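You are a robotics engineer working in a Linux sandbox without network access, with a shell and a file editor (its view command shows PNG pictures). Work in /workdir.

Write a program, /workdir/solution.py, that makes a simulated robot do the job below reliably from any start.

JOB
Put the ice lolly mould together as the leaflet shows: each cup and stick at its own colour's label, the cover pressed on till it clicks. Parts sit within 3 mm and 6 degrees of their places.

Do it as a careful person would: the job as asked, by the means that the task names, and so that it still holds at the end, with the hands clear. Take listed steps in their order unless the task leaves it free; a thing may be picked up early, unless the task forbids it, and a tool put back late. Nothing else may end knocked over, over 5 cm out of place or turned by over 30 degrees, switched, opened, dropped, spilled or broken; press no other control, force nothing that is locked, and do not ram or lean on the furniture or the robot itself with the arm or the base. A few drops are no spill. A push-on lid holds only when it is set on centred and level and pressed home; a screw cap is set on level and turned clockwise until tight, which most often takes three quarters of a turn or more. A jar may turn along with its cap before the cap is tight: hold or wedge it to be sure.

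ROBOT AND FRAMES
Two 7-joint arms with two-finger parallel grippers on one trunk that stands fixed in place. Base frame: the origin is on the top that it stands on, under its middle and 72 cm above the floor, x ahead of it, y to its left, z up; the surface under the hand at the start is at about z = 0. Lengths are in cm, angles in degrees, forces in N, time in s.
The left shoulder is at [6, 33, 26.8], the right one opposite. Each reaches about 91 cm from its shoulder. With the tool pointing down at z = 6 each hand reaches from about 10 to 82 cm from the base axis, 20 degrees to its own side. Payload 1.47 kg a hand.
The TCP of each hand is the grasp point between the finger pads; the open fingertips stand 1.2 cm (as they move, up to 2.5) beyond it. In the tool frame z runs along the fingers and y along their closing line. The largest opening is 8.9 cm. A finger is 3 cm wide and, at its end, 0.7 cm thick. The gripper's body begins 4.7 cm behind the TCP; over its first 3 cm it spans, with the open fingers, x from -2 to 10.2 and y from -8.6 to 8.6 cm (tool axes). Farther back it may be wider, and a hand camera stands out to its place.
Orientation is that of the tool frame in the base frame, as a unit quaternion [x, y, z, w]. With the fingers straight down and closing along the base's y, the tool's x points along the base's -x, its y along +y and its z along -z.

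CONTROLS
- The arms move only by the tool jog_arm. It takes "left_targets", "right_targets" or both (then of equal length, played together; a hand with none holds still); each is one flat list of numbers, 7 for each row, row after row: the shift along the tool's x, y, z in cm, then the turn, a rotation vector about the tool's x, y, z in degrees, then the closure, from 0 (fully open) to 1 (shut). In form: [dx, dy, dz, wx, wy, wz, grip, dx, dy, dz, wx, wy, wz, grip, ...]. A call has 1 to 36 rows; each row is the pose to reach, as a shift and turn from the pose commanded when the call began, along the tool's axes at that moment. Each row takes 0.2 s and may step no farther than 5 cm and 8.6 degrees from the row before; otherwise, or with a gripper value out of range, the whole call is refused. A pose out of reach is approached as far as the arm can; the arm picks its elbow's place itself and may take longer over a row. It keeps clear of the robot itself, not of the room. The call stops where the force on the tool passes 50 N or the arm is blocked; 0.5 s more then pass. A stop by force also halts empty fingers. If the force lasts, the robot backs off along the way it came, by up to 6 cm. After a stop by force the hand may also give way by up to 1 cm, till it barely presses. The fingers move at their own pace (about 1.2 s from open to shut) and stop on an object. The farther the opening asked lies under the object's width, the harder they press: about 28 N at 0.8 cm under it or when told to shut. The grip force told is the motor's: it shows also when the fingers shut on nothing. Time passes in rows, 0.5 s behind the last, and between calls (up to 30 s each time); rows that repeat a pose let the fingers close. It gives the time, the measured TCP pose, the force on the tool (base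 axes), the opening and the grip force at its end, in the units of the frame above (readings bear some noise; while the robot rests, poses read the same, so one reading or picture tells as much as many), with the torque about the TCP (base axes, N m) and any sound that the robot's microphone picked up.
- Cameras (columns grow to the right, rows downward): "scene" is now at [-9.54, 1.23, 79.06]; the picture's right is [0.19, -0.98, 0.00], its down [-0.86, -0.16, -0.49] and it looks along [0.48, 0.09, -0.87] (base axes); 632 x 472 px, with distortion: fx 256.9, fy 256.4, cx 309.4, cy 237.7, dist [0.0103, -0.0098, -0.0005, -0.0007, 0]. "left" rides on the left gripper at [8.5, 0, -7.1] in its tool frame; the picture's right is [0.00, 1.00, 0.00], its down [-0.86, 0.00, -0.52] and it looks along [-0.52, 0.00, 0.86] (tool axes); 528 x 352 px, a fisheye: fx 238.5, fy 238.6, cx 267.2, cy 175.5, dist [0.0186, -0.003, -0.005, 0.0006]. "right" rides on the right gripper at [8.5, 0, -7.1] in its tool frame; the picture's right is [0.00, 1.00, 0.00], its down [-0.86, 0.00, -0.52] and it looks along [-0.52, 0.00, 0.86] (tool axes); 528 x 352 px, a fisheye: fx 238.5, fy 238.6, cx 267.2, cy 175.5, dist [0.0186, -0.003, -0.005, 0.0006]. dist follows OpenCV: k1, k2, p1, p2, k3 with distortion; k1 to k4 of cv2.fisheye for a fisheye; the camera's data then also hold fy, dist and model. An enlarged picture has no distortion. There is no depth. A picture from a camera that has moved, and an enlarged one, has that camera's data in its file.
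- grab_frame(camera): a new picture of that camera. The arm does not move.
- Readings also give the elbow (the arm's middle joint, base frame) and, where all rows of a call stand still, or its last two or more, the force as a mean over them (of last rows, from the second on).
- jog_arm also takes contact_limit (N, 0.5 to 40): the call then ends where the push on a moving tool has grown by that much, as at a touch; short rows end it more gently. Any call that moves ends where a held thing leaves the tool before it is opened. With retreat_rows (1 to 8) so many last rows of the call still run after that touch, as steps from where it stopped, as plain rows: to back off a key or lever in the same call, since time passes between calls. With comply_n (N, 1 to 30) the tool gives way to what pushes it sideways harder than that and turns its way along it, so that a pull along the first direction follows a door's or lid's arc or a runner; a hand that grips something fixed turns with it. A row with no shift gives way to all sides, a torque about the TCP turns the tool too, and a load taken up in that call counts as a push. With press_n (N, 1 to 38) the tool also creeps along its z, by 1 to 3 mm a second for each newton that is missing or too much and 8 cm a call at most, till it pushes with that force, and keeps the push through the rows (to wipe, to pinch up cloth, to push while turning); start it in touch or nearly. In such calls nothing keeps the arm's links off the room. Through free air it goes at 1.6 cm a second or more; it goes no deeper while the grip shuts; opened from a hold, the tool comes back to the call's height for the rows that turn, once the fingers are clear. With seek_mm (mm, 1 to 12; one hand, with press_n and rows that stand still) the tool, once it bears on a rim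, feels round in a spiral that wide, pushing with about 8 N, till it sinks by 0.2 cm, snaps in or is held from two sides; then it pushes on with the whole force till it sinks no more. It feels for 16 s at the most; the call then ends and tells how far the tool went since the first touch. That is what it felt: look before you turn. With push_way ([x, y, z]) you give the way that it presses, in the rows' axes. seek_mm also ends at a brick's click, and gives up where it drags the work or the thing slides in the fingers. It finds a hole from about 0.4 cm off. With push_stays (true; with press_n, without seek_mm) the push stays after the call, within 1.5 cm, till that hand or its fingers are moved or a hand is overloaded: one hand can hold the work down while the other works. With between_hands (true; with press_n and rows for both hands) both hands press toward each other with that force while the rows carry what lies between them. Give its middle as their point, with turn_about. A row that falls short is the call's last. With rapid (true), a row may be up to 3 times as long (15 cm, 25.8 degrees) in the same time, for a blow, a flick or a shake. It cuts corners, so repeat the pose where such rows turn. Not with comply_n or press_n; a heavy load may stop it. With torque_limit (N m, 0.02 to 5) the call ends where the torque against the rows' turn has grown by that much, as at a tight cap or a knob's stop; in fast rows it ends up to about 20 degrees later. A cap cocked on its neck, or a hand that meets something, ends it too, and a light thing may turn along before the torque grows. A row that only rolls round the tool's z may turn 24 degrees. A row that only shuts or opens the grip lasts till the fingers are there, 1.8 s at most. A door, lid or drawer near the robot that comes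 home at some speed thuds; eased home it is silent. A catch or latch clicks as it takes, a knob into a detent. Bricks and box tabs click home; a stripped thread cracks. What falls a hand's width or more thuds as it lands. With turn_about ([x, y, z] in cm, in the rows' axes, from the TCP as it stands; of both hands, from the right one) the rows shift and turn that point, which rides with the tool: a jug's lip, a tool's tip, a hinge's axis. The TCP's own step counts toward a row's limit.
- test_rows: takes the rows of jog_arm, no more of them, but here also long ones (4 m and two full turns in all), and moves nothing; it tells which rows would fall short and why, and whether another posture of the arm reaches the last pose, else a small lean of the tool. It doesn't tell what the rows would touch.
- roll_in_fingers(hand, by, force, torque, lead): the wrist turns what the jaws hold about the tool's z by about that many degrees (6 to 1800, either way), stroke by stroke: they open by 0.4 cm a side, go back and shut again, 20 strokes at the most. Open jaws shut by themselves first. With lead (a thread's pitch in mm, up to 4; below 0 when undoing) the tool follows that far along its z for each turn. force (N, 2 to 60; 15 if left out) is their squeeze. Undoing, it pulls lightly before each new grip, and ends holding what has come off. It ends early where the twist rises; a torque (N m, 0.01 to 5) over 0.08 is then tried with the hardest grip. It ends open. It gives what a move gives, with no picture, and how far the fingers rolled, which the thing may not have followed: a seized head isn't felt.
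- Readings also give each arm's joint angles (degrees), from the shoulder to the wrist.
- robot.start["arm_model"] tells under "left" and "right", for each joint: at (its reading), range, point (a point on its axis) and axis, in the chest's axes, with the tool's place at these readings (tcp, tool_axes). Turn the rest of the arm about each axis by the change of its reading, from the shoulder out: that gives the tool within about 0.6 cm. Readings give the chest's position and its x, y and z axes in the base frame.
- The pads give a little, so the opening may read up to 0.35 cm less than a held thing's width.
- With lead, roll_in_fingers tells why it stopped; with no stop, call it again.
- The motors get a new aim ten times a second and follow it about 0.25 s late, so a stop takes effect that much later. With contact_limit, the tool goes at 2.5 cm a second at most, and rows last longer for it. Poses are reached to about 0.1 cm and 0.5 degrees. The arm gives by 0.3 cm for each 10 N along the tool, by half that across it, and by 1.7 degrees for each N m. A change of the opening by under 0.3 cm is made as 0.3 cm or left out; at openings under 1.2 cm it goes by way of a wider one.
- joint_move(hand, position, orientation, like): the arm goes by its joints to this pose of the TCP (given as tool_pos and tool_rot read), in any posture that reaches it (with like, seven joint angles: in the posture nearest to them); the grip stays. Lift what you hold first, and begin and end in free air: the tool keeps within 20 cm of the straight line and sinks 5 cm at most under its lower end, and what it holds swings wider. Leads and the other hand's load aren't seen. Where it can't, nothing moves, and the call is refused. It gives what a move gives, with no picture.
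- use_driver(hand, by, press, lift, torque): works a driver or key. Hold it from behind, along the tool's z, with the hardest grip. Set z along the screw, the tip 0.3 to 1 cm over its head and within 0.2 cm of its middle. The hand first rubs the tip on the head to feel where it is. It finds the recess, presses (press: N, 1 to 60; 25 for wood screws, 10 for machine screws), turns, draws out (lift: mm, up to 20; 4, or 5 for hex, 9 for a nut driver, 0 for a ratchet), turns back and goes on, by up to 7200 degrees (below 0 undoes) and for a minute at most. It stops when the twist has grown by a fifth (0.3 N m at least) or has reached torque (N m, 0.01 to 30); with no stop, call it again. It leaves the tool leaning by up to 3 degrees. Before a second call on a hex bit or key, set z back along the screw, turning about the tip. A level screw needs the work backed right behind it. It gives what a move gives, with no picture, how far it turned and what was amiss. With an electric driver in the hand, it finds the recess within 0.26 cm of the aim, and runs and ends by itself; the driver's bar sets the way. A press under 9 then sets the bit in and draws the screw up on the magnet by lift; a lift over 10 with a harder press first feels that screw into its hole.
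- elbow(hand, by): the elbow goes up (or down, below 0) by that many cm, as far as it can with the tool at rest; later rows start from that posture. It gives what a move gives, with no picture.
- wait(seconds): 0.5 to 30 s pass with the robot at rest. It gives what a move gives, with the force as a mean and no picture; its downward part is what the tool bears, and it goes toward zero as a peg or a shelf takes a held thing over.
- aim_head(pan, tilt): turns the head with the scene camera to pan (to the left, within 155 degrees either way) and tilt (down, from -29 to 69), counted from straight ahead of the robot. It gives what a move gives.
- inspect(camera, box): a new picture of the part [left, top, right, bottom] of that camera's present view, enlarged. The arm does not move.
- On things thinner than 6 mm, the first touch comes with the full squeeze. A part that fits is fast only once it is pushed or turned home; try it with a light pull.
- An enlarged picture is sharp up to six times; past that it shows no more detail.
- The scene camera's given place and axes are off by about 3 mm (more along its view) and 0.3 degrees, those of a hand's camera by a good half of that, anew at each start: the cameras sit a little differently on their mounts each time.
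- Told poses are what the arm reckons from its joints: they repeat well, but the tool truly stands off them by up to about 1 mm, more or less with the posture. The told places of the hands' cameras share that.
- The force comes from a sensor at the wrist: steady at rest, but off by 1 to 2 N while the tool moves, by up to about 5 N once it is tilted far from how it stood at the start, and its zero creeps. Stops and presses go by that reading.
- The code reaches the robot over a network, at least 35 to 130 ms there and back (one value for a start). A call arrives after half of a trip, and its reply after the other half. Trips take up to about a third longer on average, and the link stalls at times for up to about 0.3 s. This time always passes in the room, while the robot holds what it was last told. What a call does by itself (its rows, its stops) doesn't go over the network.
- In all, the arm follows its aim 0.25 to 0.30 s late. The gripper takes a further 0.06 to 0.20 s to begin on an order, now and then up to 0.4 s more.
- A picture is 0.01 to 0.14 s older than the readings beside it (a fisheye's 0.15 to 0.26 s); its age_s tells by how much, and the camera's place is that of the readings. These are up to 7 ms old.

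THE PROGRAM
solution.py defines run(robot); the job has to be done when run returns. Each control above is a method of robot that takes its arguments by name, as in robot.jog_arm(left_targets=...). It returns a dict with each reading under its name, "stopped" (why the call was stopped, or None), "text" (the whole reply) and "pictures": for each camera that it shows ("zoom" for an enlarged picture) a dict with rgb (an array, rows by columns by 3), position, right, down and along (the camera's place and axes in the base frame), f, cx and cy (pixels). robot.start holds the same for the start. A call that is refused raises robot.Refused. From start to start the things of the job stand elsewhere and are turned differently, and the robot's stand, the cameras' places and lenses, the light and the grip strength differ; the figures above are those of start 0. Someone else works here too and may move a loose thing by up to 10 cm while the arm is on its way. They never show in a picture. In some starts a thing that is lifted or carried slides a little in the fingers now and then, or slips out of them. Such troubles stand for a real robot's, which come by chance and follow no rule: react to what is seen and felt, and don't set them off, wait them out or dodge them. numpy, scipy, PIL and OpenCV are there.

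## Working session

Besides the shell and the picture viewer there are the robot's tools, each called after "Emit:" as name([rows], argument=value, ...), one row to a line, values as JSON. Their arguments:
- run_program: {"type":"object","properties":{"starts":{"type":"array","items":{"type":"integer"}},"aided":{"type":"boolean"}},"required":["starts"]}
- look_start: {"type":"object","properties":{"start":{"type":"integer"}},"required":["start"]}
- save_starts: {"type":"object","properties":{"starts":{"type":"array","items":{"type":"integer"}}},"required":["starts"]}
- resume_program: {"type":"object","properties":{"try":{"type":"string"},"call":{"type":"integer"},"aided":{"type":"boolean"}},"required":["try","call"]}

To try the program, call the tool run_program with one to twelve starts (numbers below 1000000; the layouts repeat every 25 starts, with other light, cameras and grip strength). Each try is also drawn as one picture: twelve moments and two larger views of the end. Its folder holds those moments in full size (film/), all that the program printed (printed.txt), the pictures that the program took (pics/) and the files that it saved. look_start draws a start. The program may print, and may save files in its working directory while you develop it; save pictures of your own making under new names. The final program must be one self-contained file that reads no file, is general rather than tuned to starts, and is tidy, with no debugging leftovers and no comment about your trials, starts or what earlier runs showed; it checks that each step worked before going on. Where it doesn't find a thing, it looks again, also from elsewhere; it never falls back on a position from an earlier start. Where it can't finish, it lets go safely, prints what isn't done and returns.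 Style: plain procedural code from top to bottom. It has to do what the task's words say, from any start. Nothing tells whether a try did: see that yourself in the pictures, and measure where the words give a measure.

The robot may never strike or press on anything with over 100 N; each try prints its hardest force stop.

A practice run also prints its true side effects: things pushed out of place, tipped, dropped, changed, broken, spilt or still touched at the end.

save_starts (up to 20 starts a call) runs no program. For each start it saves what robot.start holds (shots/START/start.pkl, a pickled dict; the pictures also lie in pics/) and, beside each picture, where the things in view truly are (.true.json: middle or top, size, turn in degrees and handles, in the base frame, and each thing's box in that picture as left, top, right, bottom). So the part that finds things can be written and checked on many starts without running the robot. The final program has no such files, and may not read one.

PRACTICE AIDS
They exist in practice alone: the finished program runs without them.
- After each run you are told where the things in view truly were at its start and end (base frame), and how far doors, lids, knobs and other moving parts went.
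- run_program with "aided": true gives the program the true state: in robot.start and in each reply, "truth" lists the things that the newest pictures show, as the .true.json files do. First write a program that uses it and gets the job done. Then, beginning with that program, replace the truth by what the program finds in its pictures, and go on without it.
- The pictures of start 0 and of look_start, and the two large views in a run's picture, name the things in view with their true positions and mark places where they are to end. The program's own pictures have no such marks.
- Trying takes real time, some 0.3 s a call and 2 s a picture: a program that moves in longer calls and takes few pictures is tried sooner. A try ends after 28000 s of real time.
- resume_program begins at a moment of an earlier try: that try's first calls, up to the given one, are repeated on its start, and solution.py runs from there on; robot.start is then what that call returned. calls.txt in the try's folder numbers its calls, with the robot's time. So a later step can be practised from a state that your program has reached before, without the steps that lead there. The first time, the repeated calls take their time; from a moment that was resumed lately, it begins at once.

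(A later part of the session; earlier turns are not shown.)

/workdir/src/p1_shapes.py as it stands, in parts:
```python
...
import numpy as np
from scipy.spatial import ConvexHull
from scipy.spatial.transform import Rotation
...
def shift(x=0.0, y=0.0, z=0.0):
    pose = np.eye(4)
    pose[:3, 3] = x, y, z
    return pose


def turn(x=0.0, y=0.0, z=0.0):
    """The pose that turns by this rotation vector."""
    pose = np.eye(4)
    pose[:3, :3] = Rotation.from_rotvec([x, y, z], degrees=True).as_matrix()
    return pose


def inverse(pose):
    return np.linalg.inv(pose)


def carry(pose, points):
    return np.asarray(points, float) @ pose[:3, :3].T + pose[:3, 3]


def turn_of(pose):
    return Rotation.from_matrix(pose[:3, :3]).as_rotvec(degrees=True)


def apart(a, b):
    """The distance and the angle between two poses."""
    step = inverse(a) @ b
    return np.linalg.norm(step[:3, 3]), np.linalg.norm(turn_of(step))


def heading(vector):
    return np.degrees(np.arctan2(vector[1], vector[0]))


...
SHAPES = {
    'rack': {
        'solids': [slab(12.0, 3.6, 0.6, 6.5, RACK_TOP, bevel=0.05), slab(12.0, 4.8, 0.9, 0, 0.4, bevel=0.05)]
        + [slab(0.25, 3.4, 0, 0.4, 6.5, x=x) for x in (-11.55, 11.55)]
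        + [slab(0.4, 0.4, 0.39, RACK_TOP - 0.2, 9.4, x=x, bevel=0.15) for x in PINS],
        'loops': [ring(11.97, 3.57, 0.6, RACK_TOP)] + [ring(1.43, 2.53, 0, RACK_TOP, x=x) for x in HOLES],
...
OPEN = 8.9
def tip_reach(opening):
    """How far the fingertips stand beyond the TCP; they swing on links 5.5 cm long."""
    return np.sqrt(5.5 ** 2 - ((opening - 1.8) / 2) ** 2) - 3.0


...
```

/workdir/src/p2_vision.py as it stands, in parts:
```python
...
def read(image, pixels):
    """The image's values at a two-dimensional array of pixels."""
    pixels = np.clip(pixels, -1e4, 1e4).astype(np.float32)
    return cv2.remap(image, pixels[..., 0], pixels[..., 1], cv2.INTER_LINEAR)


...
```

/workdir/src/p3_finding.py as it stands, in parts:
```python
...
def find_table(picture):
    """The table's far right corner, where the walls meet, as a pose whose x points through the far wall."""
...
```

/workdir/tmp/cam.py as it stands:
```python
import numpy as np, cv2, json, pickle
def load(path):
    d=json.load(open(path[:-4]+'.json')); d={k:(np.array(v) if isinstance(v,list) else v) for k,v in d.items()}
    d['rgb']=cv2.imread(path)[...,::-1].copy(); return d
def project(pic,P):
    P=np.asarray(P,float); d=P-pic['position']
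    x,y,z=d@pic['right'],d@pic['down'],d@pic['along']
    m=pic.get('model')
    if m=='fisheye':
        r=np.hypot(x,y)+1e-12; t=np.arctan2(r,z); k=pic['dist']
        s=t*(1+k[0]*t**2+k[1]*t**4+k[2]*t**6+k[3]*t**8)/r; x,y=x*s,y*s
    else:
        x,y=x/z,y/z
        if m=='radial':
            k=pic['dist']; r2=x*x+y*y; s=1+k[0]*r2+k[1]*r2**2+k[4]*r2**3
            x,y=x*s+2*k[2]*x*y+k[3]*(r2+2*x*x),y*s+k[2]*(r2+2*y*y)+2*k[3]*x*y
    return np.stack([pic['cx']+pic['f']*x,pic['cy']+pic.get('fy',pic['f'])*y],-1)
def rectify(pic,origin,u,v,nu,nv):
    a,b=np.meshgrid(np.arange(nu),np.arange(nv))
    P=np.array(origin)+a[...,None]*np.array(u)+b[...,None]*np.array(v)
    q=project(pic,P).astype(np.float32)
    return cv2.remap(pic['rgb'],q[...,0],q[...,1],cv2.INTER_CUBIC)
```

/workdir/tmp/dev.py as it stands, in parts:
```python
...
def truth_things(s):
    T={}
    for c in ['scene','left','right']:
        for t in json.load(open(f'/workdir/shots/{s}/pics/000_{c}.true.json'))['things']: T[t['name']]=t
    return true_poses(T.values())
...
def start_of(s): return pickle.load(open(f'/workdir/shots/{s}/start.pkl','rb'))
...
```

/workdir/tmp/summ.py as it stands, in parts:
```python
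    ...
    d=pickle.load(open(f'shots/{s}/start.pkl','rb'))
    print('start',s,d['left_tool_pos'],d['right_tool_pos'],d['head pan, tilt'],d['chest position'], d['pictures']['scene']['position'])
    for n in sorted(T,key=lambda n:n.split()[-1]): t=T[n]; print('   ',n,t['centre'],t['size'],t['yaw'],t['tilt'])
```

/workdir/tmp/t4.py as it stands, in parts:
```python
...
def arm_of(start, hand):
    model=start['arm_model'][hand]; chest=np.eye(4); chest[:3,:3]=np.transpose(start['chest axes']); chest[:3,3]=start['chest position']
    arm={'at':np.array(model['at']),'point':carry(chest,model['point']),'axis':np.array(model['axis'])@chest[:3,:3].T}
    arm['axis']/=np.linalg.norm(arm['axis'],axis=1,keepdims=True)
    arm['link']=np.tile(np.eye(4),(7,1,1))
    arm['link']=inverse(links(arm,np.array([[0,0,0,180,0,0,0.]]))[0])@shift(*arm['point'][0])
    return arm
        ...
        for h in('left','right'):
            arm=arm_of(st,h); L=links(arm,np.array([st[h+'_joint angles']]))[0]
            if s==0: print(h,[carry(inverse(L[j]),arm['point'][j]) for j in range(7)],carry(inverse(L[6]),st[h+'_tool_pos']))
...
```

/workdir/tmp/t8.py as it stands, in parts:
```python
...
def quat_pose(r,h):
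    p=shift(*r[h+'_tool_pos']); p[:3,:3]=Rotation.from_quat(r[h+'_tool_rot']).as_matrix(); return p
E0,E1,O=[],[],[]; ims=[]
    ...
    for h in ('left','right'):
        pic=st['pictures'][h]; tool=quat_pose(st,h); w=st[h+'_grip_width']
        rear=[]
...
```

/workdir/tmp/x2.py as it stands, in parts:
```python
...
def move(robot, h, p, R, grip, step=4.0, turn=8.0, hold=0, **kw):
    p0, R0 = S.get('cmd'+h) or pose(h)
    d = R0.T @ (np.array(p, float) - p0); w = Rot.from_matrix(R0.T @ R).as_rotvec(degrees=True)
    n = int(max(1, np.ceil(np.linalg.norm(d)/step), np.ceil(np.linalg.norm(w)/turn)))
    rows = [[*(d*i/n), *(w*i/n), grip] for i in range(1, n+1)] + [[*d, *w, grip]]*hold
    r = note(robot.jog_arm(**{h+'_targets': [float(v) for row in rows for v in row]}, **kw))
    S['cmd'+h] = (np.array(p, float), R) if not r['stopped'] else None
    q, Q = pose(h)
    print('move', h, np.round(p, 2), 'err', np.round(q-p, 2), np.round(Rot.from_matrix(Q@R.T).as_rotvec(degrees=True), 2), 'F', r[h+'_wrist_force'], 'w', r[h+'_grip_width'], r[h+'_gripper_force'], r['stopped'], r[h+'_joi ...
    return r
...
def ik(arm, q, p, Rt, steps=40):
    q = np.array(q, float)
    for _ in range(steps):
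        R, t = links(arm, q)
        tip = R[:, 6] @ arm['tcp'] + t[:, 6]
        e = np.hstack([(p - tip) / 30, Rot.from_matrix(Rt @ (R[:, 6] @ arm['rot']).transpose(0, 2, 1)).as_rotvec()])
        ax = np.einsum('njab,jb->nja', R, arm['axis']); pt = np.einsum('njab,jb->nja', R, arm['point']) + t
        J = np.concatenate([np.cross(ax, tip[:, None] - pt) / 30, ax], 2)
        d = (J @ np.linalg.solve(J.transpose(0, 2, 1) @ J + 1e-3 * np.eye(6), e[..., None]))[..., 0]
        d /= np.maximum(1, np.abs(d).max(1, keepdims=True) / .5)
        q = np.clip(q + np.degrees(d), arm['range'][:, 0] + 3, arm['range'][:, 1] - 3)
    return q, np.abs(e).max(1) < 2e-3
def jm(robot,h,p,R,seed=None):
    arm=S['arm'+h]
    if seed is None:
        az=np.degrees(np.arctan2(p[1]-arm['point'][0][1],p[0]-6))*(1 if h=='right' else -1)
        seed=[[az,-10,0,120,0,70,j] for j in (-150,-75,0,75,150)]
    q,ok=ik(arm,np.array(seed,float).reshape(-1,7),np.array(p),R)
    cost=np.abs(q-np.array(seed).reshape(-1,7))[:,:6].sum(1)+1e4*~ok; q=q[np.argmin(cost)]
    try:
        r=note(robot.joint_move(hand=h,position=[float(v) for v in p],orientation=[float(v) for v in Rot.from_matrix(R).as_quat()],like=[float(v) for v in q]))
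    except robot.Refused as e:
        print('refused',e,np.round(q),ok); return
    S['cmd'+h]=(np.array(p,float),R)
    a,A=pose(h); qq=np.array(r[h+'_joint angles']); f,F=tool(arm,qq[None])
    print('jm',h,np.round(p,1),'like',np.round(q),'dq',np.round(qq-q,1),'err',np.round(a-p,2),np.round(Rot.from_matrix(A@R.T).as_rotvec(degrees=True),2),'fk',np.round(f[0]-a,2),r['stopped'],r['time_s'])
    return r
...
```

```bash
cd /workdir
cat > src/p4_arms.py <<'E'

# ---------------------------------------------------------------- what is known

HANDS = ('left', 'right')
rig = {}      # the robot, the model of each arm, the table and the closure last asked of each hand
now = {}      # the newest readings
things = {}   # the pose of each thing that has been found and is not held, by name
places = {}   # where each part belongs, in the rack's frame
mounted = []  # the parts that have been put there
loads = {}    # for a hand that holds a part: the part's name and its pose in the tool frame


class Setback(Exception):
    """A step has not worked."""


def kind_of(name):
    return name.split()[-1]


def colour_of(name):
    return name.split()[0] if ' ' in name else None


def other(hand):
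    return HANDS[hand == 'left']


def tool(hand):
    pose = shift(*now[hand + '_tool_pos'])
    pose[:3, :3] = Rotation.from_quat(now[hand + '_tool_rot']).as_matrix()
    return pose


def joints(hand):
    return np.array(now[hand + '_joint angles'], float)


def width(hand):
    return now[hand + '_grip_width']


# ---------------------------------------------------------------- the arms and the room they need

# The right arm as rods (link, from, to, radius), measured from the shoulder with the joints at FOLDED.
# The left arm is its mirror image.
FOLDED = np.array([0, 0, 0, 180, 0, 0, 0.0])
RODS = ((0, (0, -1.5, 0), (0, 5, 0), 5.0), (1, (0, 8.5, 0), (0, 8.5, 9), 5.0), (1, (0, 8.5, 9), (0, 0, 15), 5.0),
        (2, (0, 0, 15), (0, 0, 23), 4.7), (2, (5.2, 2, 29.3), (5.2, -7.5, 29.3), 4.6),
        (3, (5.2, -8, 29.3), (13, -8, 19), 4.5), (3, (13, -8, 19), (13, 2, 17), 4.5),
        (4, (13, 0, 17), (13, 0, 7), 4.5), (4, (13, -4.5, 4), (13, -4.5, -5), 3.9),
        (5, (13, 1.5, -5), (20.6, 0, -3.5), 4.1), (5, (20.6, 0, -3.5), (20.6, 0, -13), 4.1))
MAST = (((0, 0, 1), (0, 0, 3), 6.5), ((-9, 0, 9), (5.5, 0, 9), 3.6), ((-1, 0, 11), (-16, 0, 72), 3.8),
        ((-16, 0, 76), (-11, 0, 80), 8.0))
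ARM_ROOM, HAND_ROOM, WAY_ROOM = 1.5, 0.5, 1.2


def beads(start, end, radius):
    """A rod as a row of spheres: x, y, z and radius."""
    count = 2 + int(np.linalg.norm(np.subtract(end, start)) / radius)
    return np.linspace([*start, radius], [*end, radius], count)


def hand_spheres(opening):
    tip, gap = tip_reach(opening), opening / 2
    finger = [(x, gap + 0.35, tip - back, 0.35) for x in (-1.25, 0, 1.25) for back in (0.35, 1.5, 2.7, 3.85)]
    finger += [(0, gap + 0.8, tip - 1.5, 0.65), (0, gap + 0.8, tip - 2.7, 0.65), (0, gap + 1.3, tip - 4.4, 1.4)]
    side = [(0, gap + 2.8, tip - 6.3, 1.5), (0, gap / 2 + 3.6, -6.8, 1.7), (0, 1.7, -6.8, 2.6), (0, 1.3, -10, 3.2)]
    middle = [(0, 0, -13, 4.0), (-3.8, 0, -9.8, 2.4), (9.5, 0, -8, 2.4), (6, 0, -10.5, 1.5)]
    half = np.vstack([finger, np.add(side, [0, 0, 0, HAND_ROOM])])
    return np.vstack([half, half * [1, -1, 1, 1], np.add(middle, [0, 0, 0, HAND_ROOM])])


def links(arm, angles):
    """For each row of joint angles, the poses of the seven links and of the tool."""
    pose, poses = np.eye(4), []
    for j in range(7):
        step = np.tile(np.eye(4), (len(angles), 1, 1))
        turns = np.outer(angles[:, j] - arm['at'][j], arm['axis'][j])
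        step[:, :3, :3] = Rotation.from_rotvec(turns, degrees=True).as_matrix()
        step[:, :3, 3] = arm['point'][j] - step[:, :3, :3] @ arm['point'][j]
        pose = pose @ step
        poses.append(pose)
    return np.stack(poses + [pose @ arm['tool']], 1)


def model_arm(hand):
    model, chest = now['arm_model'][hand], shift(*now['chest position'])
    chest[:3, :3] = np.transpose(now['chest axes'])
    axes = np.array(model['axis']) @ chest[:3, :3].T
    arm = {'at': np.array(model['at']), 'range': np.array(model['range']), 'point': carry(chest, model['point']),
           'axis': axes / np.linalg.norm(axes, axis=1, keepdims=True), 'tool': tool(hand),
           'side': np.sign(axes[0, 2]), 'link': [], 'spheres': []}
    folded = inverse(links(arm, FOLDED[None])[0]) @ shift(*arm['point'][0])
    for link, start, end, radius in RODS:
        for sphere in beads(start, end, radius + ARM_ROOM):
            arm['link'].append(link)
            arm['spheres'].append([*carry(folded[link], sphere[:3] * [1, arm['side'], 1]), sphere[3]])
    return arm


def spheres(hand, angles, opening, load=None):
    """For each row of joint angles, the centres of spheres that fill the arm and its load; their radii and links."""
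    arm, local = rig[hand], [hand_spheres(opening)]
    for centre, half in SHAPES[kind_of(load[0])]['blocks'] if load else ():
        corners = list(itertools.product(*[np.linspace(-h, h, 2 + int(h / 1.5)) for h in half]))
        local.append(np.column_stack([carry(load[1] @ centre, corners), np.zeros(len(corners))]))
    local = np.vstack([arm['spheres']] + local)
    link = np.array(arm['link'] + [7] * (len(local) - len(arm['link'])))
    poses = links(arm, angles)[:, link]
    return np.einsum('nsij,sj->nsi', poses[..., :3, :3], local[:, :3]) + poses[..., :3, 3], local[:, 3], link


def clearance(hand, angles, opening, load=None, ignore=()):
    """For each row of joint angles, the room that is left round the arm, and round the hand with its load."""
    centres, radii, link = spheres(hand, angles, opening, load)
    walls = carry(inverse(rig['table']), centres)
    gaps = np.minimum(centres[..., 2], np.minimum(-walls[..., 0], walls[..., 1]))
    low = centres[..., 2] - radii < 33
    for name, pose in things.items():
        for centre, half in SHAPES[kind_of(name)]['blocks'] if name not in ignore else ():
            beyond = np.abs(carry(inverse(pose @ centre), centres[low])) - half
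            gap = np.linalg.norm(np.maximum(beyond, 0), axis=1) + np.minimum(beyond.max(1), 0)
            gaps[low] = np.minimum(gaps[low], gap)
    fixed = [beads(*carry(turn(z=now['head pan, tilt'][0]), rod[:2]), rod[2]) for rod in MAST]
    fixed += [beads(rig[side]['point'][0] * [1, 1, 0], rig[side]['point'][0], 6.0) for side in HANDS]
    if other(hand) not in ignore:
        mate = spheres(other(hand), joints(other(hand))[None], width(other(hand)), loads.get(other(hand)))
        fixed.append(np.column_stack([mate[0][0], mate[1]]))
    fixed, outer = np.vstack(fixed), link >= 3
    between = cdist(centres[:, outer].reshape(-1, 3), fixed[:, :3]) - fixed[:, 3]
    gaps[:, outer] = np.minimum(gaps[:, outer], between.min(1).reshape(len(angles), -1))
    upper, lower = link <= 2, link >= 5
    between = np.linalg.norm(centres[:, lower, None] - centres[:, None, upper], axis=-1) - radii[upper] + ARM_ROOM
    gaps[:, lower] = np.minimum(gaps[:, lower], between.min(2))
    gaps -= radii
    return gaps[:, link < 7].min(1), gaps[:, link == 7].min(1)


def solve(arm, angles, goals, rounds):
    """Leads each row of joint angles to its goal for the tool; also tells which got there within their ranges."""
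    for _ in range(rounds):
        poses = links(arm, angles)
        tips = poses[:, 7, :3, 3]
        twist = Rotation.from_matrix(goals[:, :3, :3] @ poses[:, 7, :3, :3].transpose(0, 2, 1)).as_rotvec()
        error = np.hstack([(goals[:, :3, 3] - tips) / 30, twist])
        axes = np.einsum('njab,jb->nja', poses[:, :7, :3, :3], arm['axis'])
        points = np.einsum('njab,jb->nja', poses[:, :7, :3, :3], arm['point']) + poses[:, :7, :3, 3]
        rates = np.concatenate([np.cross(axes, tips[:, None] - points) / 30, axes], 2)
        step = (rates @ np.linalg.solve(rates.transpose(0, 2, 1) @ rates + 1e-3 * np.eye(6), error[..., None]))[..., 0]
        angles = angles + np.degrees(step / np.maximum(1, np.abs(step).max(1, keepdims=True) / 0.5))
        angles[:, 6] = (angles[:, 6] + 180) % 360 - 180
    margin = np.array([8, 4, 8, 2, 8, 6, 10])
    inside = ((angles > arm['range'][:, 0] + margin) & (angles < arm['range'][:, 1] - margin)).all(1)
    return angles, inside & (angles[:, 3] > 38) & (np.abs(error).max(1) < 1e-3)


def rate_ways(hand, ways, opening, load=None, ignore=(), tries=24):
    """Finds a posture for each way, which is a row of tool poses to be passed in straight lines.

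    Gives the cost of each way (infinite where it is blocked or out of reach) and the joint angles at its first pose.
    """
    arm, ways, random = rig[hand], np.array(ways), rig['random']
    goals = np.repeat(ways, tries, 0)
    wrists = goals[:, 0, :3, 3] - 20 * goals[:, 0, :3, 2] - arm['point'][0]
    seeds = np.tile([0, -10, 0, 120, 0, 70, 0.0], (len(goals), 1))
    wild = np.tile(np.linspace(0, 1.6, tries), len(ways))[:, None]
    swivel = 45 * wild * random.normal(size=(len(goals), 1))
    seeds += swivel * [1, 0, -1, 0, 0, 0, 0] + wild * random.normal(size=seeds.shape) * [15, 25, 15, 15, 50, 20, 90]
    seeds[:, 0] += arm['side'] * heading(wrists.T)
    seeds[1::tries] = joints(hand)
    first, good = solve(arm, seeds, goals[:, 0], 25)
    costs = np.abs(first - joints(hand)) @ [2, 2, 2, 1, 1, 1, 0.5] / 100 + np.abs(first) @ [0, 0, 1, 0, 2, 0, 0] / 100
    rows, angles, room = np.flatnonzero(good), first[good], np.full(len(goals), 4.0)
    for k in range(ways.shape[1]):
        if len(rows):
            before, (angles, good) = angles, solve(arm, angles, goals[rows, k], 6)
            arm_room, hand_room = clearance(hand, angles, opening, load, ignore)
            room[rows] = np.minimum(room[rows], np.minimum(arm_room, 2 * hand_room + 1))
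            good &= (np.abs(angles - before).max(1) < 45) & (arm_room > 0) & (hand_room > 0.1)
            rows, angles = rows[good], angles[good]
    costs = np.where(np.isin(np.arange(len(goals)), rows), costs + 4 - room, np.inf).reshape(len(ways), tries)
    return costs.min(1), first[costs.argmin(1) + tries * np.arange(len(ways))]


def line(start, end, count=4):
    """Poses from one to another, for poses that are turned alike."""
    return list(np.linspace(start, end, count))


def route(hand, goal):
    """Postures between which the joints can move in straight lines, from the present one to `goal`."""
    arm, random, ends = rig[hand], rig['random'], np.array([joints(hand), goal])
    end_room = np.minimum(*clearance(hand, ends, width(hand), loads.get(hand)))

    def free_part(a, b):
        angles = np.linspace(a, b, 2 + int(np.abs(b - a) @ [1, 1, 0.7, 0.7, 0.4, 0.4, 0.2] / 2.5))
        needed = np.minimum((end_room - 0.1 + 0.03 * cdist(angles, ends)).min(1), WAY_ROOM)
        for k in range(0, len(angles), 25):
            free = np.minimum(*clearance(hand, angles[k:k + 25], width(hand), loads.get(hand))) >= needed[k:k + 25]
            if not free.all():
                return angles[max(k + np.argmin(free) - 3, 0)], False
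        return b, True

    trees = [[end] for end in ends[:, None]]
    for attempt in range(150):
        aim = ends.mean(0)
        if attempt:
            aim = ends[0] + random.uniform() * (ends[1] - ends[0]) + [0, -8, 0, -12, 0, 0, 0]
            aim = np.clip(aim + min(3 * attempt, 50) * random.normal(size=7), *(arm['range'] + [10, -10]).T)
        arrived = []
        for tree in trees:
            branch = min(tree, key=lambda branch: np.linalg.norm(branch[-1] - aim))
            tip, there = free_part(branch[-1], aim)
            tree.append(np.vstack([branch, tip]))
            arrived.append(there)
        if all(arrived):
            rest, stops = list(trees[0][-1][1:]) + list(trees[1][-1][-2::-1]), [ends[0]]
            while rest:
                k = next((k for k in range(len(rest) - 1, 0, -1) if free_part(stops[-1], rest[k])[1]), 0)
                stops, rest = stops + [rest[k]], rest[k + 1:]
            return stops
    raise Setback(f'the {hand} arm finds no free way')


# ---------------------------------------------------------------- moving


def call(control, **arguments):
    try:
        reply = getattr(rig['robot'], control)(**arguments)
    except rig['robot'].Refused as refusal:
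        raise Setback(f'{control} was refused: {refusal}') from None
    now.update(reply)
    return reply


def check_loads():
    for hand, (name, pose) in list(loads.items()):
        if width(hand) < rig[hand]['holding'] - 0.45:
            del loads[hand]
            raise Setback(f'the {name} has slipped out of the fingers')


def travel(hand, goal):
    stops = route(hand, goal)
    for start, end in zip(stops, stops[1:]):
        count = 1 + int((np.abs(end - start) / [45, 45, 45, 45, 70, 70, 180]).max())
        for angles in np.linspace(start, end, count + 1)[1:]:
            pose = links(rig[hand], angles[None])[0, 7]
            reply = call('joint_move', hand=hand, position=pose[:3, 3].tolist(), like=angles.tolist(),
                         orientation=Rotation.from_matrix(pose[:3, :3]).as_quat().tolist())
            check_loads()
            if reply['stopped'] or apart(tool(hand), pose)[0] > 1:
                raise Setback(f'the {hand} arm was stopped on its way: {reply["stopped"]}')


def slide(hand, goal, pace=2.0, **limits):
    """Moves the tool in a straight line, by `pace` for each row."""
    step = inverse(tool(hand)) @ goal
    move = np.r_[step[:3, 3], turn_of(step)]
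    count = min(1 + int(max(np.linalg.norm(move[:3]) / pace, np.linalg.norm(move[3:]) / 5)), 36)
    rows = [[*move * (k + 1) / count, rig[hand]['closure']] for k in range(count)]
    reply = call('jog_arm', **{hand + '_targets': np.ravel(rows).tolist()}, **limits)
    check_loads()
    return reply


def set_opening(hand, opening):
    rig[hand]['closure'] = float(np.clip(1 - opening / OPEN, 0, 1))
    call('jog_arm', **{hand + '_targets': [0, 0, 0, 0, 0, 0, rig[hand]['closure']] * 2})


def park(hand):
    """Raises an arm over its own foot, where it hides nothing and is out of the other's way."""
    if tool(hand)[2, 3] > 55:
        return
    options = np.array([[swing, lean, 0, 50 + lean, 0, 130, roll] for swing in range(-150, 151, 15)
                        for lean in (-10, 0) for roll in (np.clip(joints(hand)[6], -150, 150), 0)], float)
    room = np.minimum(*clearance(hand, options, width(hand), loads.get(hand)))
    tips = links(rig[hand], options)[:, 7, :2, 3]
    distance = np.linalg.norm(tips - things['rack'][:2, 3], axis=1) if 'rack' in things else 0
    costs = np.abs(options - joints(hand)).sum(1) / 40 - 3 * np.minimum(room, 3) - np.minimum(distance, 45) / 3
    travel(hand, options[np.argmin(costs)])
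E
sed -i 's/^from scipy.spatial import ConvexHull/from scipy.spatial import ConvexHull\nfrom scipy.spatial.distance import cdist/' src/p1_shapes.py
cat > tmp/t10.py <<'E'
exec(open('/workdir/tmp/dev.py').read())
np.set_printoptions(precision=1,suppress=True,linewidth=200)
def setup(s):
    st=start_of(s); now.clear(); now.update(st); things.clear(); things.update(truth_things(s)); loads.clear()
    rig.update(random=np.random.default_rng(0),table=find_table(st['pictures']['scene']))
    for h in HANDS: rig[h]=model_arm(h)
def fake_travel(hand,goal):
    t0=time.time(); r=route(hand,goal); p=links(rig[hand],goal[None])[0,7]
    print('   ',hand,'route',len(r)-1,'to',goal,p[:3,3],'room',np.ravel(clearance(hand,goal[None],8.9)),round(time.time()-t0,2))
    now[hand+'_joint angles']=list(goal); now[hand+'_tool_pos']=list(p[:3,3]); now[hand+'_tool_rot']=Rotation.from_matrix(p[:3,:3]).as_quat()
if __name__=='__main__':
    travel=fake_travel
    for s in range(25):
        setup(s); print(s,rig['table'][:2,3],[(np.ravel(clearance(h,joints(h)[None],8.9))) for h in HANDS],joints('right'))
        for h in HANDS[::-1]: park(h)
E
python3 tmp/t10.py
```

```text
0 [ 75.5 -43.5] [array([18.7, 18.3]), array([-6.4,  9.7])] [  19.4  -26.9   -4.1  130.5   -2.    76.2 -163.9]
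    right route 2 to [  90.    0.    0.   50.    0.  130. -150.] [ 6.   1.1 59.4] room [2.9 6.2] 0.06
    left route 2 to [ 135.   -10.     0.    40.     0.   130.  -138.4] [-12.4  14.6  69.5] room [7.8 4.4] 0.17
1 [ 74. -48.] [array([18.8, 20.5]), array([-4.3,  8.7])] [  43.5  -17.9  -35.   125.4  -10.8   69.8 -166.5]
    right route 1 to [  90.    0.    0.   50.    0.  130. -150.] [ 6.   1.1 59.4] room [2.9 6.2] 0.03
    left route 1 to [ -45.     0.     0.    50.     0.   130.  -140.9] [30.1 57.1 59.4] room [15.7 17.1] 0.02
2 [ 75. -53.] [array([15.1, 16. ]), array([-6. , 18.5])] [  59.4  -40.6  -22.8  124.6  -14.6   93.7 -139. ]
    right route 1 to [   0.  -10.    0.   40.    0.  130. -139.] [ 32.1 -33.   69.5] room [ 6.  12.5] 0.02
    left route 1 to [ -45.     0.     0.    50.     0.   130.  -149.1] [30.2 57.1 59.4] room [12.8 16.3] 0.03
3 [ 73. -43.] [array([18.8, 21. ]), array([-9.1,  8.3])] [  28.9  -28.5  -12.   124.8   -5.7   83.2 -160.9]
    right route 1 to [  90.    0.    0.   50.    0.  130. -150.] [ 6.   1.1 59.4] room [2.3 6.2] 0.02
    left route 3 to [ 120.   -10.     0.    40.     0.   130.  -138.3] [-7.  10.4 69.5] room [6.3 3.4] 0.08
4 [ 74.5 -43.5] [array([18. , 14.4]), array([-8.1, 14.4])] [  38.2  -26.9   -6.8  120.8   -3.1   86.  -147.5]
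    right route 1 to [  90.     0.     0.    50.     0.   130.  -147.5] [ 6.   1.1 59.4] room [2.8 6.2] 0.02
    left route 2 to [ 135.   -10.     0.    40.     0.   130.  -142.3] [-12.4  14.6  69.5] room [7.9 4.6] 0.11
5 [ 73.5 -43. ] [array([17.1, 17.5]), array([-9.7,  6.7])] [  26.9  -31.9  -12.7  133.8   -6.8   77.6 -162.4]
    right route 2 to [  90.    0.    0.   50.    0.  130. -150.] [ 6.   1.1 59.4] room [3.2 6.2] 0.06
    left route 1 to [ -45.    0.    0.   50.    0.  130. -150.] [30.1 57.1 59.4] room [17.6 16.2] 0.02
6 [ 10.8 -69.7] [array([16.8,  7.5]), array([5.5, 4.1])] [-55.1 -61.1  19.6 140.8  17.4  98.4 137.3]
    right route 2 to [-75.  -10.    0.   40.    0.  130.  137.3] [ 12.7 -58.2  69.5] room [5.9 1.5] 0.03
    left route 1 to [ -15.     0.     0.    50.     0.   130.  -138.5] [38.9 41.8 59.4] room [18.8 17.4] 0.02
7 [ 74.  -43.5] [array([18.8, 19.3]), array([-6.3, 13.1])] [  27.5  -21.3   -7.5  127.4   -2.9   73.8 -158.8]
    right route 1 to [  90.    0.    0.   50.    0.  130. -150.] [ 6.   1.1 59.4] room [3.1 6.2] 0.02
    left route 2 to [ 135.  -10.    0.   40.    0.  130. -150.] [-12.5  14.6  69.5] room [7.1 3.9] 0.14
8 [ 74.5 -42.5] [array([15.3, 10.9]), array([-8.4, 10.9])] [  39.7  -24.6   -6.8  117.6   -3.    86.9 -146.4]
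    right route 1 to [  90.     0.     0.    50.     0.   130.  -146.4] [ 6.   1.1 59.4] room [2.5 6.2] 0.02
    left route 3 to [ 120.   -10.     0.    40.     0.   130.  -138.3] [-7.1 10.4 69.5] room [6.3 3.1] 0.08
9 [ 74.5 -62.5] [array([16.1, 16.2]), array([9.5, 5.8])] [-66.  -20.4  39.2 125.5  13.5  71.2 146.9]
    right route 1 to [-45.  -10.    0.   40.    0.  130.  146.9] [ 24.4 -51.5  69.5] room [9.5 3.4] 0.02
    left route 1 to [ -15.     0.     0.    50.     0.   130.  -124.3] [38.9 41.8 59.4] room [18.4 17.8] 0.02
10 [ 75. -44.] [array([15.6,  9.5]), array([-6.9,  9.5])] [  39.9  -24.6   -7.   122.2   -2.9   82.3 -146.1]
    right route 1 to [  90.     0.     0.    50.     0.   130.  -146.1] [ 6.   1.1 59.4] room [2.5 6.2] 0.02
    left route 3 to [ 120.   -10.     0.    40.     0.   130.  -138.4] [-7.  10.4 69.5] room [6.2 3. ] 0.08
11 [ 74.  -42.5] [array([18.4, 14.9]), array([-10.2,  13.2])] [  32.1  -33.5   -4.9  127.4   -2.7   86.  -151.8]
    right route 1 to [  90.    0.    0.   50.    0.  130. -150.] [ 6.   1.1 59.4] room [2.4 6.2] 0.02
    left route 3 to [ 120.   -10.     0.    40.     0.   130.  -140.7] [-7.  10.4 69.5] room [6.3 3.1] 0.08
12 [ 74. -53.] [array([17.9, 15.3]), array([-6.3, 14.4])] [  51.4  -40.6  -28.1  123.1  -17.9   93.8 -151.9]
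    right route 1 to [ -15.    0.    0.   50.    0.  130. -150.] [ 38.9 -41.8  59.4] room [3.4 4. ] 0.02
    left route 1 to [ -30.    0.    0.   50.    0.  130. -139.] [35.5 50.  59.4] room [15.8 17.3] 0.02
13 [ 74.  -62.5] [array([18.8, 13.2]), array([10. ,  6.4])] [-54.6 -34.2  19.  122.2  10.5  90.6 141.4]
    right route 1 to [-45.  -10.    0.   40.    0.  130.  141.4] [ 24.4 -51.5  69.5] room [9.5 3.3] 0.02
    left route 1 to [ -15.     0.     0.    50.     0.   130.  -133.7] [38.9 41.8 59.4] room [17. 18.] 0.02
14 [ 74.5 -72. ] [array([17.7, 16. ]), array([17.7, 16.2])] [-64.4 -26.6  34.  121.5  14.7  81.4 144.4]
    right route 1 to [-60.  -10.    0.   40.    0.  130.  144.4] [ 19.  -55.6  69.5] room [15.7  9.5] 0.02
    left route 1 to [   0.     0.     0.    50.     0.   130.  -128.2] [40.1 33.  59.4] room [18.8 18.1] 0.01
15 [ 74. -43.] [array([18.2, 11.9]), array([-8.4, 11.9])] [  38.4  -26.4   -6.5  123.7   -3.1   82.6 -147. ]
    right route 1 to [  90.    0.    0.   50.    0.  130. -147.] [ 6.   1.1 59.4] room [2.6 6.2] 0.02
    left route 2 to [ 135.   -10.     0.    40.     0.   130.  -138.6] [-12.4  14.5  69.5] room [8.2 4.9] 0.1
16 [ 74.  -48.5] [array([18.8, 18.3]), array([-7. , 13.1])] [  41.5  -32.4  -23.   132.7  -12.4   77.9 -155.6]
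    right route 1 to [  90.    0.    0.   50.    0.  130. -150.] [ 6.   1.1 59.4] room [3.1 6.2] 0.02
    left route 2 to [ 135.   -10.     0.    40.     0.   130.  -141.2] [-12.4  14.6  69.5] room [7.2 3.8] 0.2
17 [ 75.  -53.5] [array([16.6, 12. ]), array([5.5, 2.6])] [-64.9 -19.5  45.9 119.8  14.4  74.5 155.5]
    right route 1 to [-15. -10.   0.  40.   0. 130. 150.] [ 31.2 -39.8  69.5] room [6.7 5.2] 0.02
    left route 1 to [ -45.     0.     0.    50.     0.   130.  -141.7] [30.2 57.1 59.4] room [17.9 17. ] 0.02
18 [ 68.5 -47.5] [array([17. , 10.5]), array([-5.3, 10.5])] [  41.   -29.2   -9.5  124.7   -4.7   84.2 -146.8]
    right route 1 to [  75.   -10.     0.    40.     0.   130.  -146.8] [12.7 -7.8 69.5] room [4.4 8.6] 0.02
    left route 2 to [ 120.   -10.     0.    40.     0.   130.  -138.7] [-7.  10.4 69.5] room [6.3 3.1] 0.07
19 [ 74.5 -64. ] [array([18.8, 15.8]), array([7.1, 3.5])] [-64.  -23.9  27.6 119.2  10.9  82.3 140.1]
    right route 1 to [-45.  -10.    0.   40.    0.  130.  140.1] [ 24.4 -51.4  69.5] room [11.   4.8] 0.02
    left route 1 to [ -15.     0.     0.    50.     0.   130.  -128.1] [38.9 41.8 59.4] room [18.2 18.1] 0.02
20 [ 74.  -62.5] [array([17.5, 18.5]), array([3.8, 0.2])] [-54.4 -24.3  16.6 124.3   6.9  79.2 139.5]
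    right route 2 to [-45.  -10.    0.   40.    0.  130.  139.5] [ 24.4 -51.5  69.5] room [9.5 3.2] 0.05
    left route 1 to [ -15.     0.     0.    50.     0.   130.  -130.4] [39.  41.8 59.4] room [17.1 18.3] 0.01
21 [ 75.  -43.5] [array([18.8, 16.1]), array([-5.1, 16.1])] [  32.1  -16.1   -8.7  124.    -2.5   72.  -155.5]
    right route 1 to [  90.    0.    0.   50.    0.  130. -150.] [ 6.   1.1 59.4] room [2.8 6.2] 0.02
    left route 2 to [ 135.   -10.     0.    40.     0.   130.  -138.2] [-12.5  14.6  69.5] room [7.8 4.4] 0.11
22 [ 75. -63.] [array([18.8, 17.5]), array([13.1,  9.4])] [-51.3 -35.9  19.5 123.1  11.3  91.2 145. ]
    right route 1 to [-45. -10.   0.  40.   0. 130. 145.] [ 24.4 -51.4  69.5] room [10.   3.8] 0.02
    left route 1 to [ -15.     0.     0.    50.     0.   130.  -127.9] [39.  41.8 59.4] room [17.2 18.1] 0.01
23 [ 74. -43.] [array([17.7, 15. ]), array([-9.9, 12.9])] [  31.5  -34.3   -4.9  124.    -2.9   90.1 -152.5]
    right route 1 to [  90.    0.    0.   50.    0.  130. -150.] [ 6.   1.1 59.4] room [3.5 6.2] 0.02
    left route 2 to [ 150.   -10.     0.    40.     0.   130.  -138.5] [-16.6  19.9  69.5] room [10.1  7.9] 0.09
24 [ 74.5 -53.5] [array([11.5, 12.4]), array([9.2, 7.5])] [-91.9 -64.9  55.1 129.6  48.5  97.3 127.6]
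    right route 1 to [-15.  -10.    0.   40.    0.  130.  127.6] [ 31.2 -39.7  69.5] room [6.7 5.7] 0.03
    left route 1 to [ -45.     0.     0.    50.     0.   130.  -140.3] [30.1 57.1 59.4] room [18.8 17.2] 0.02
```

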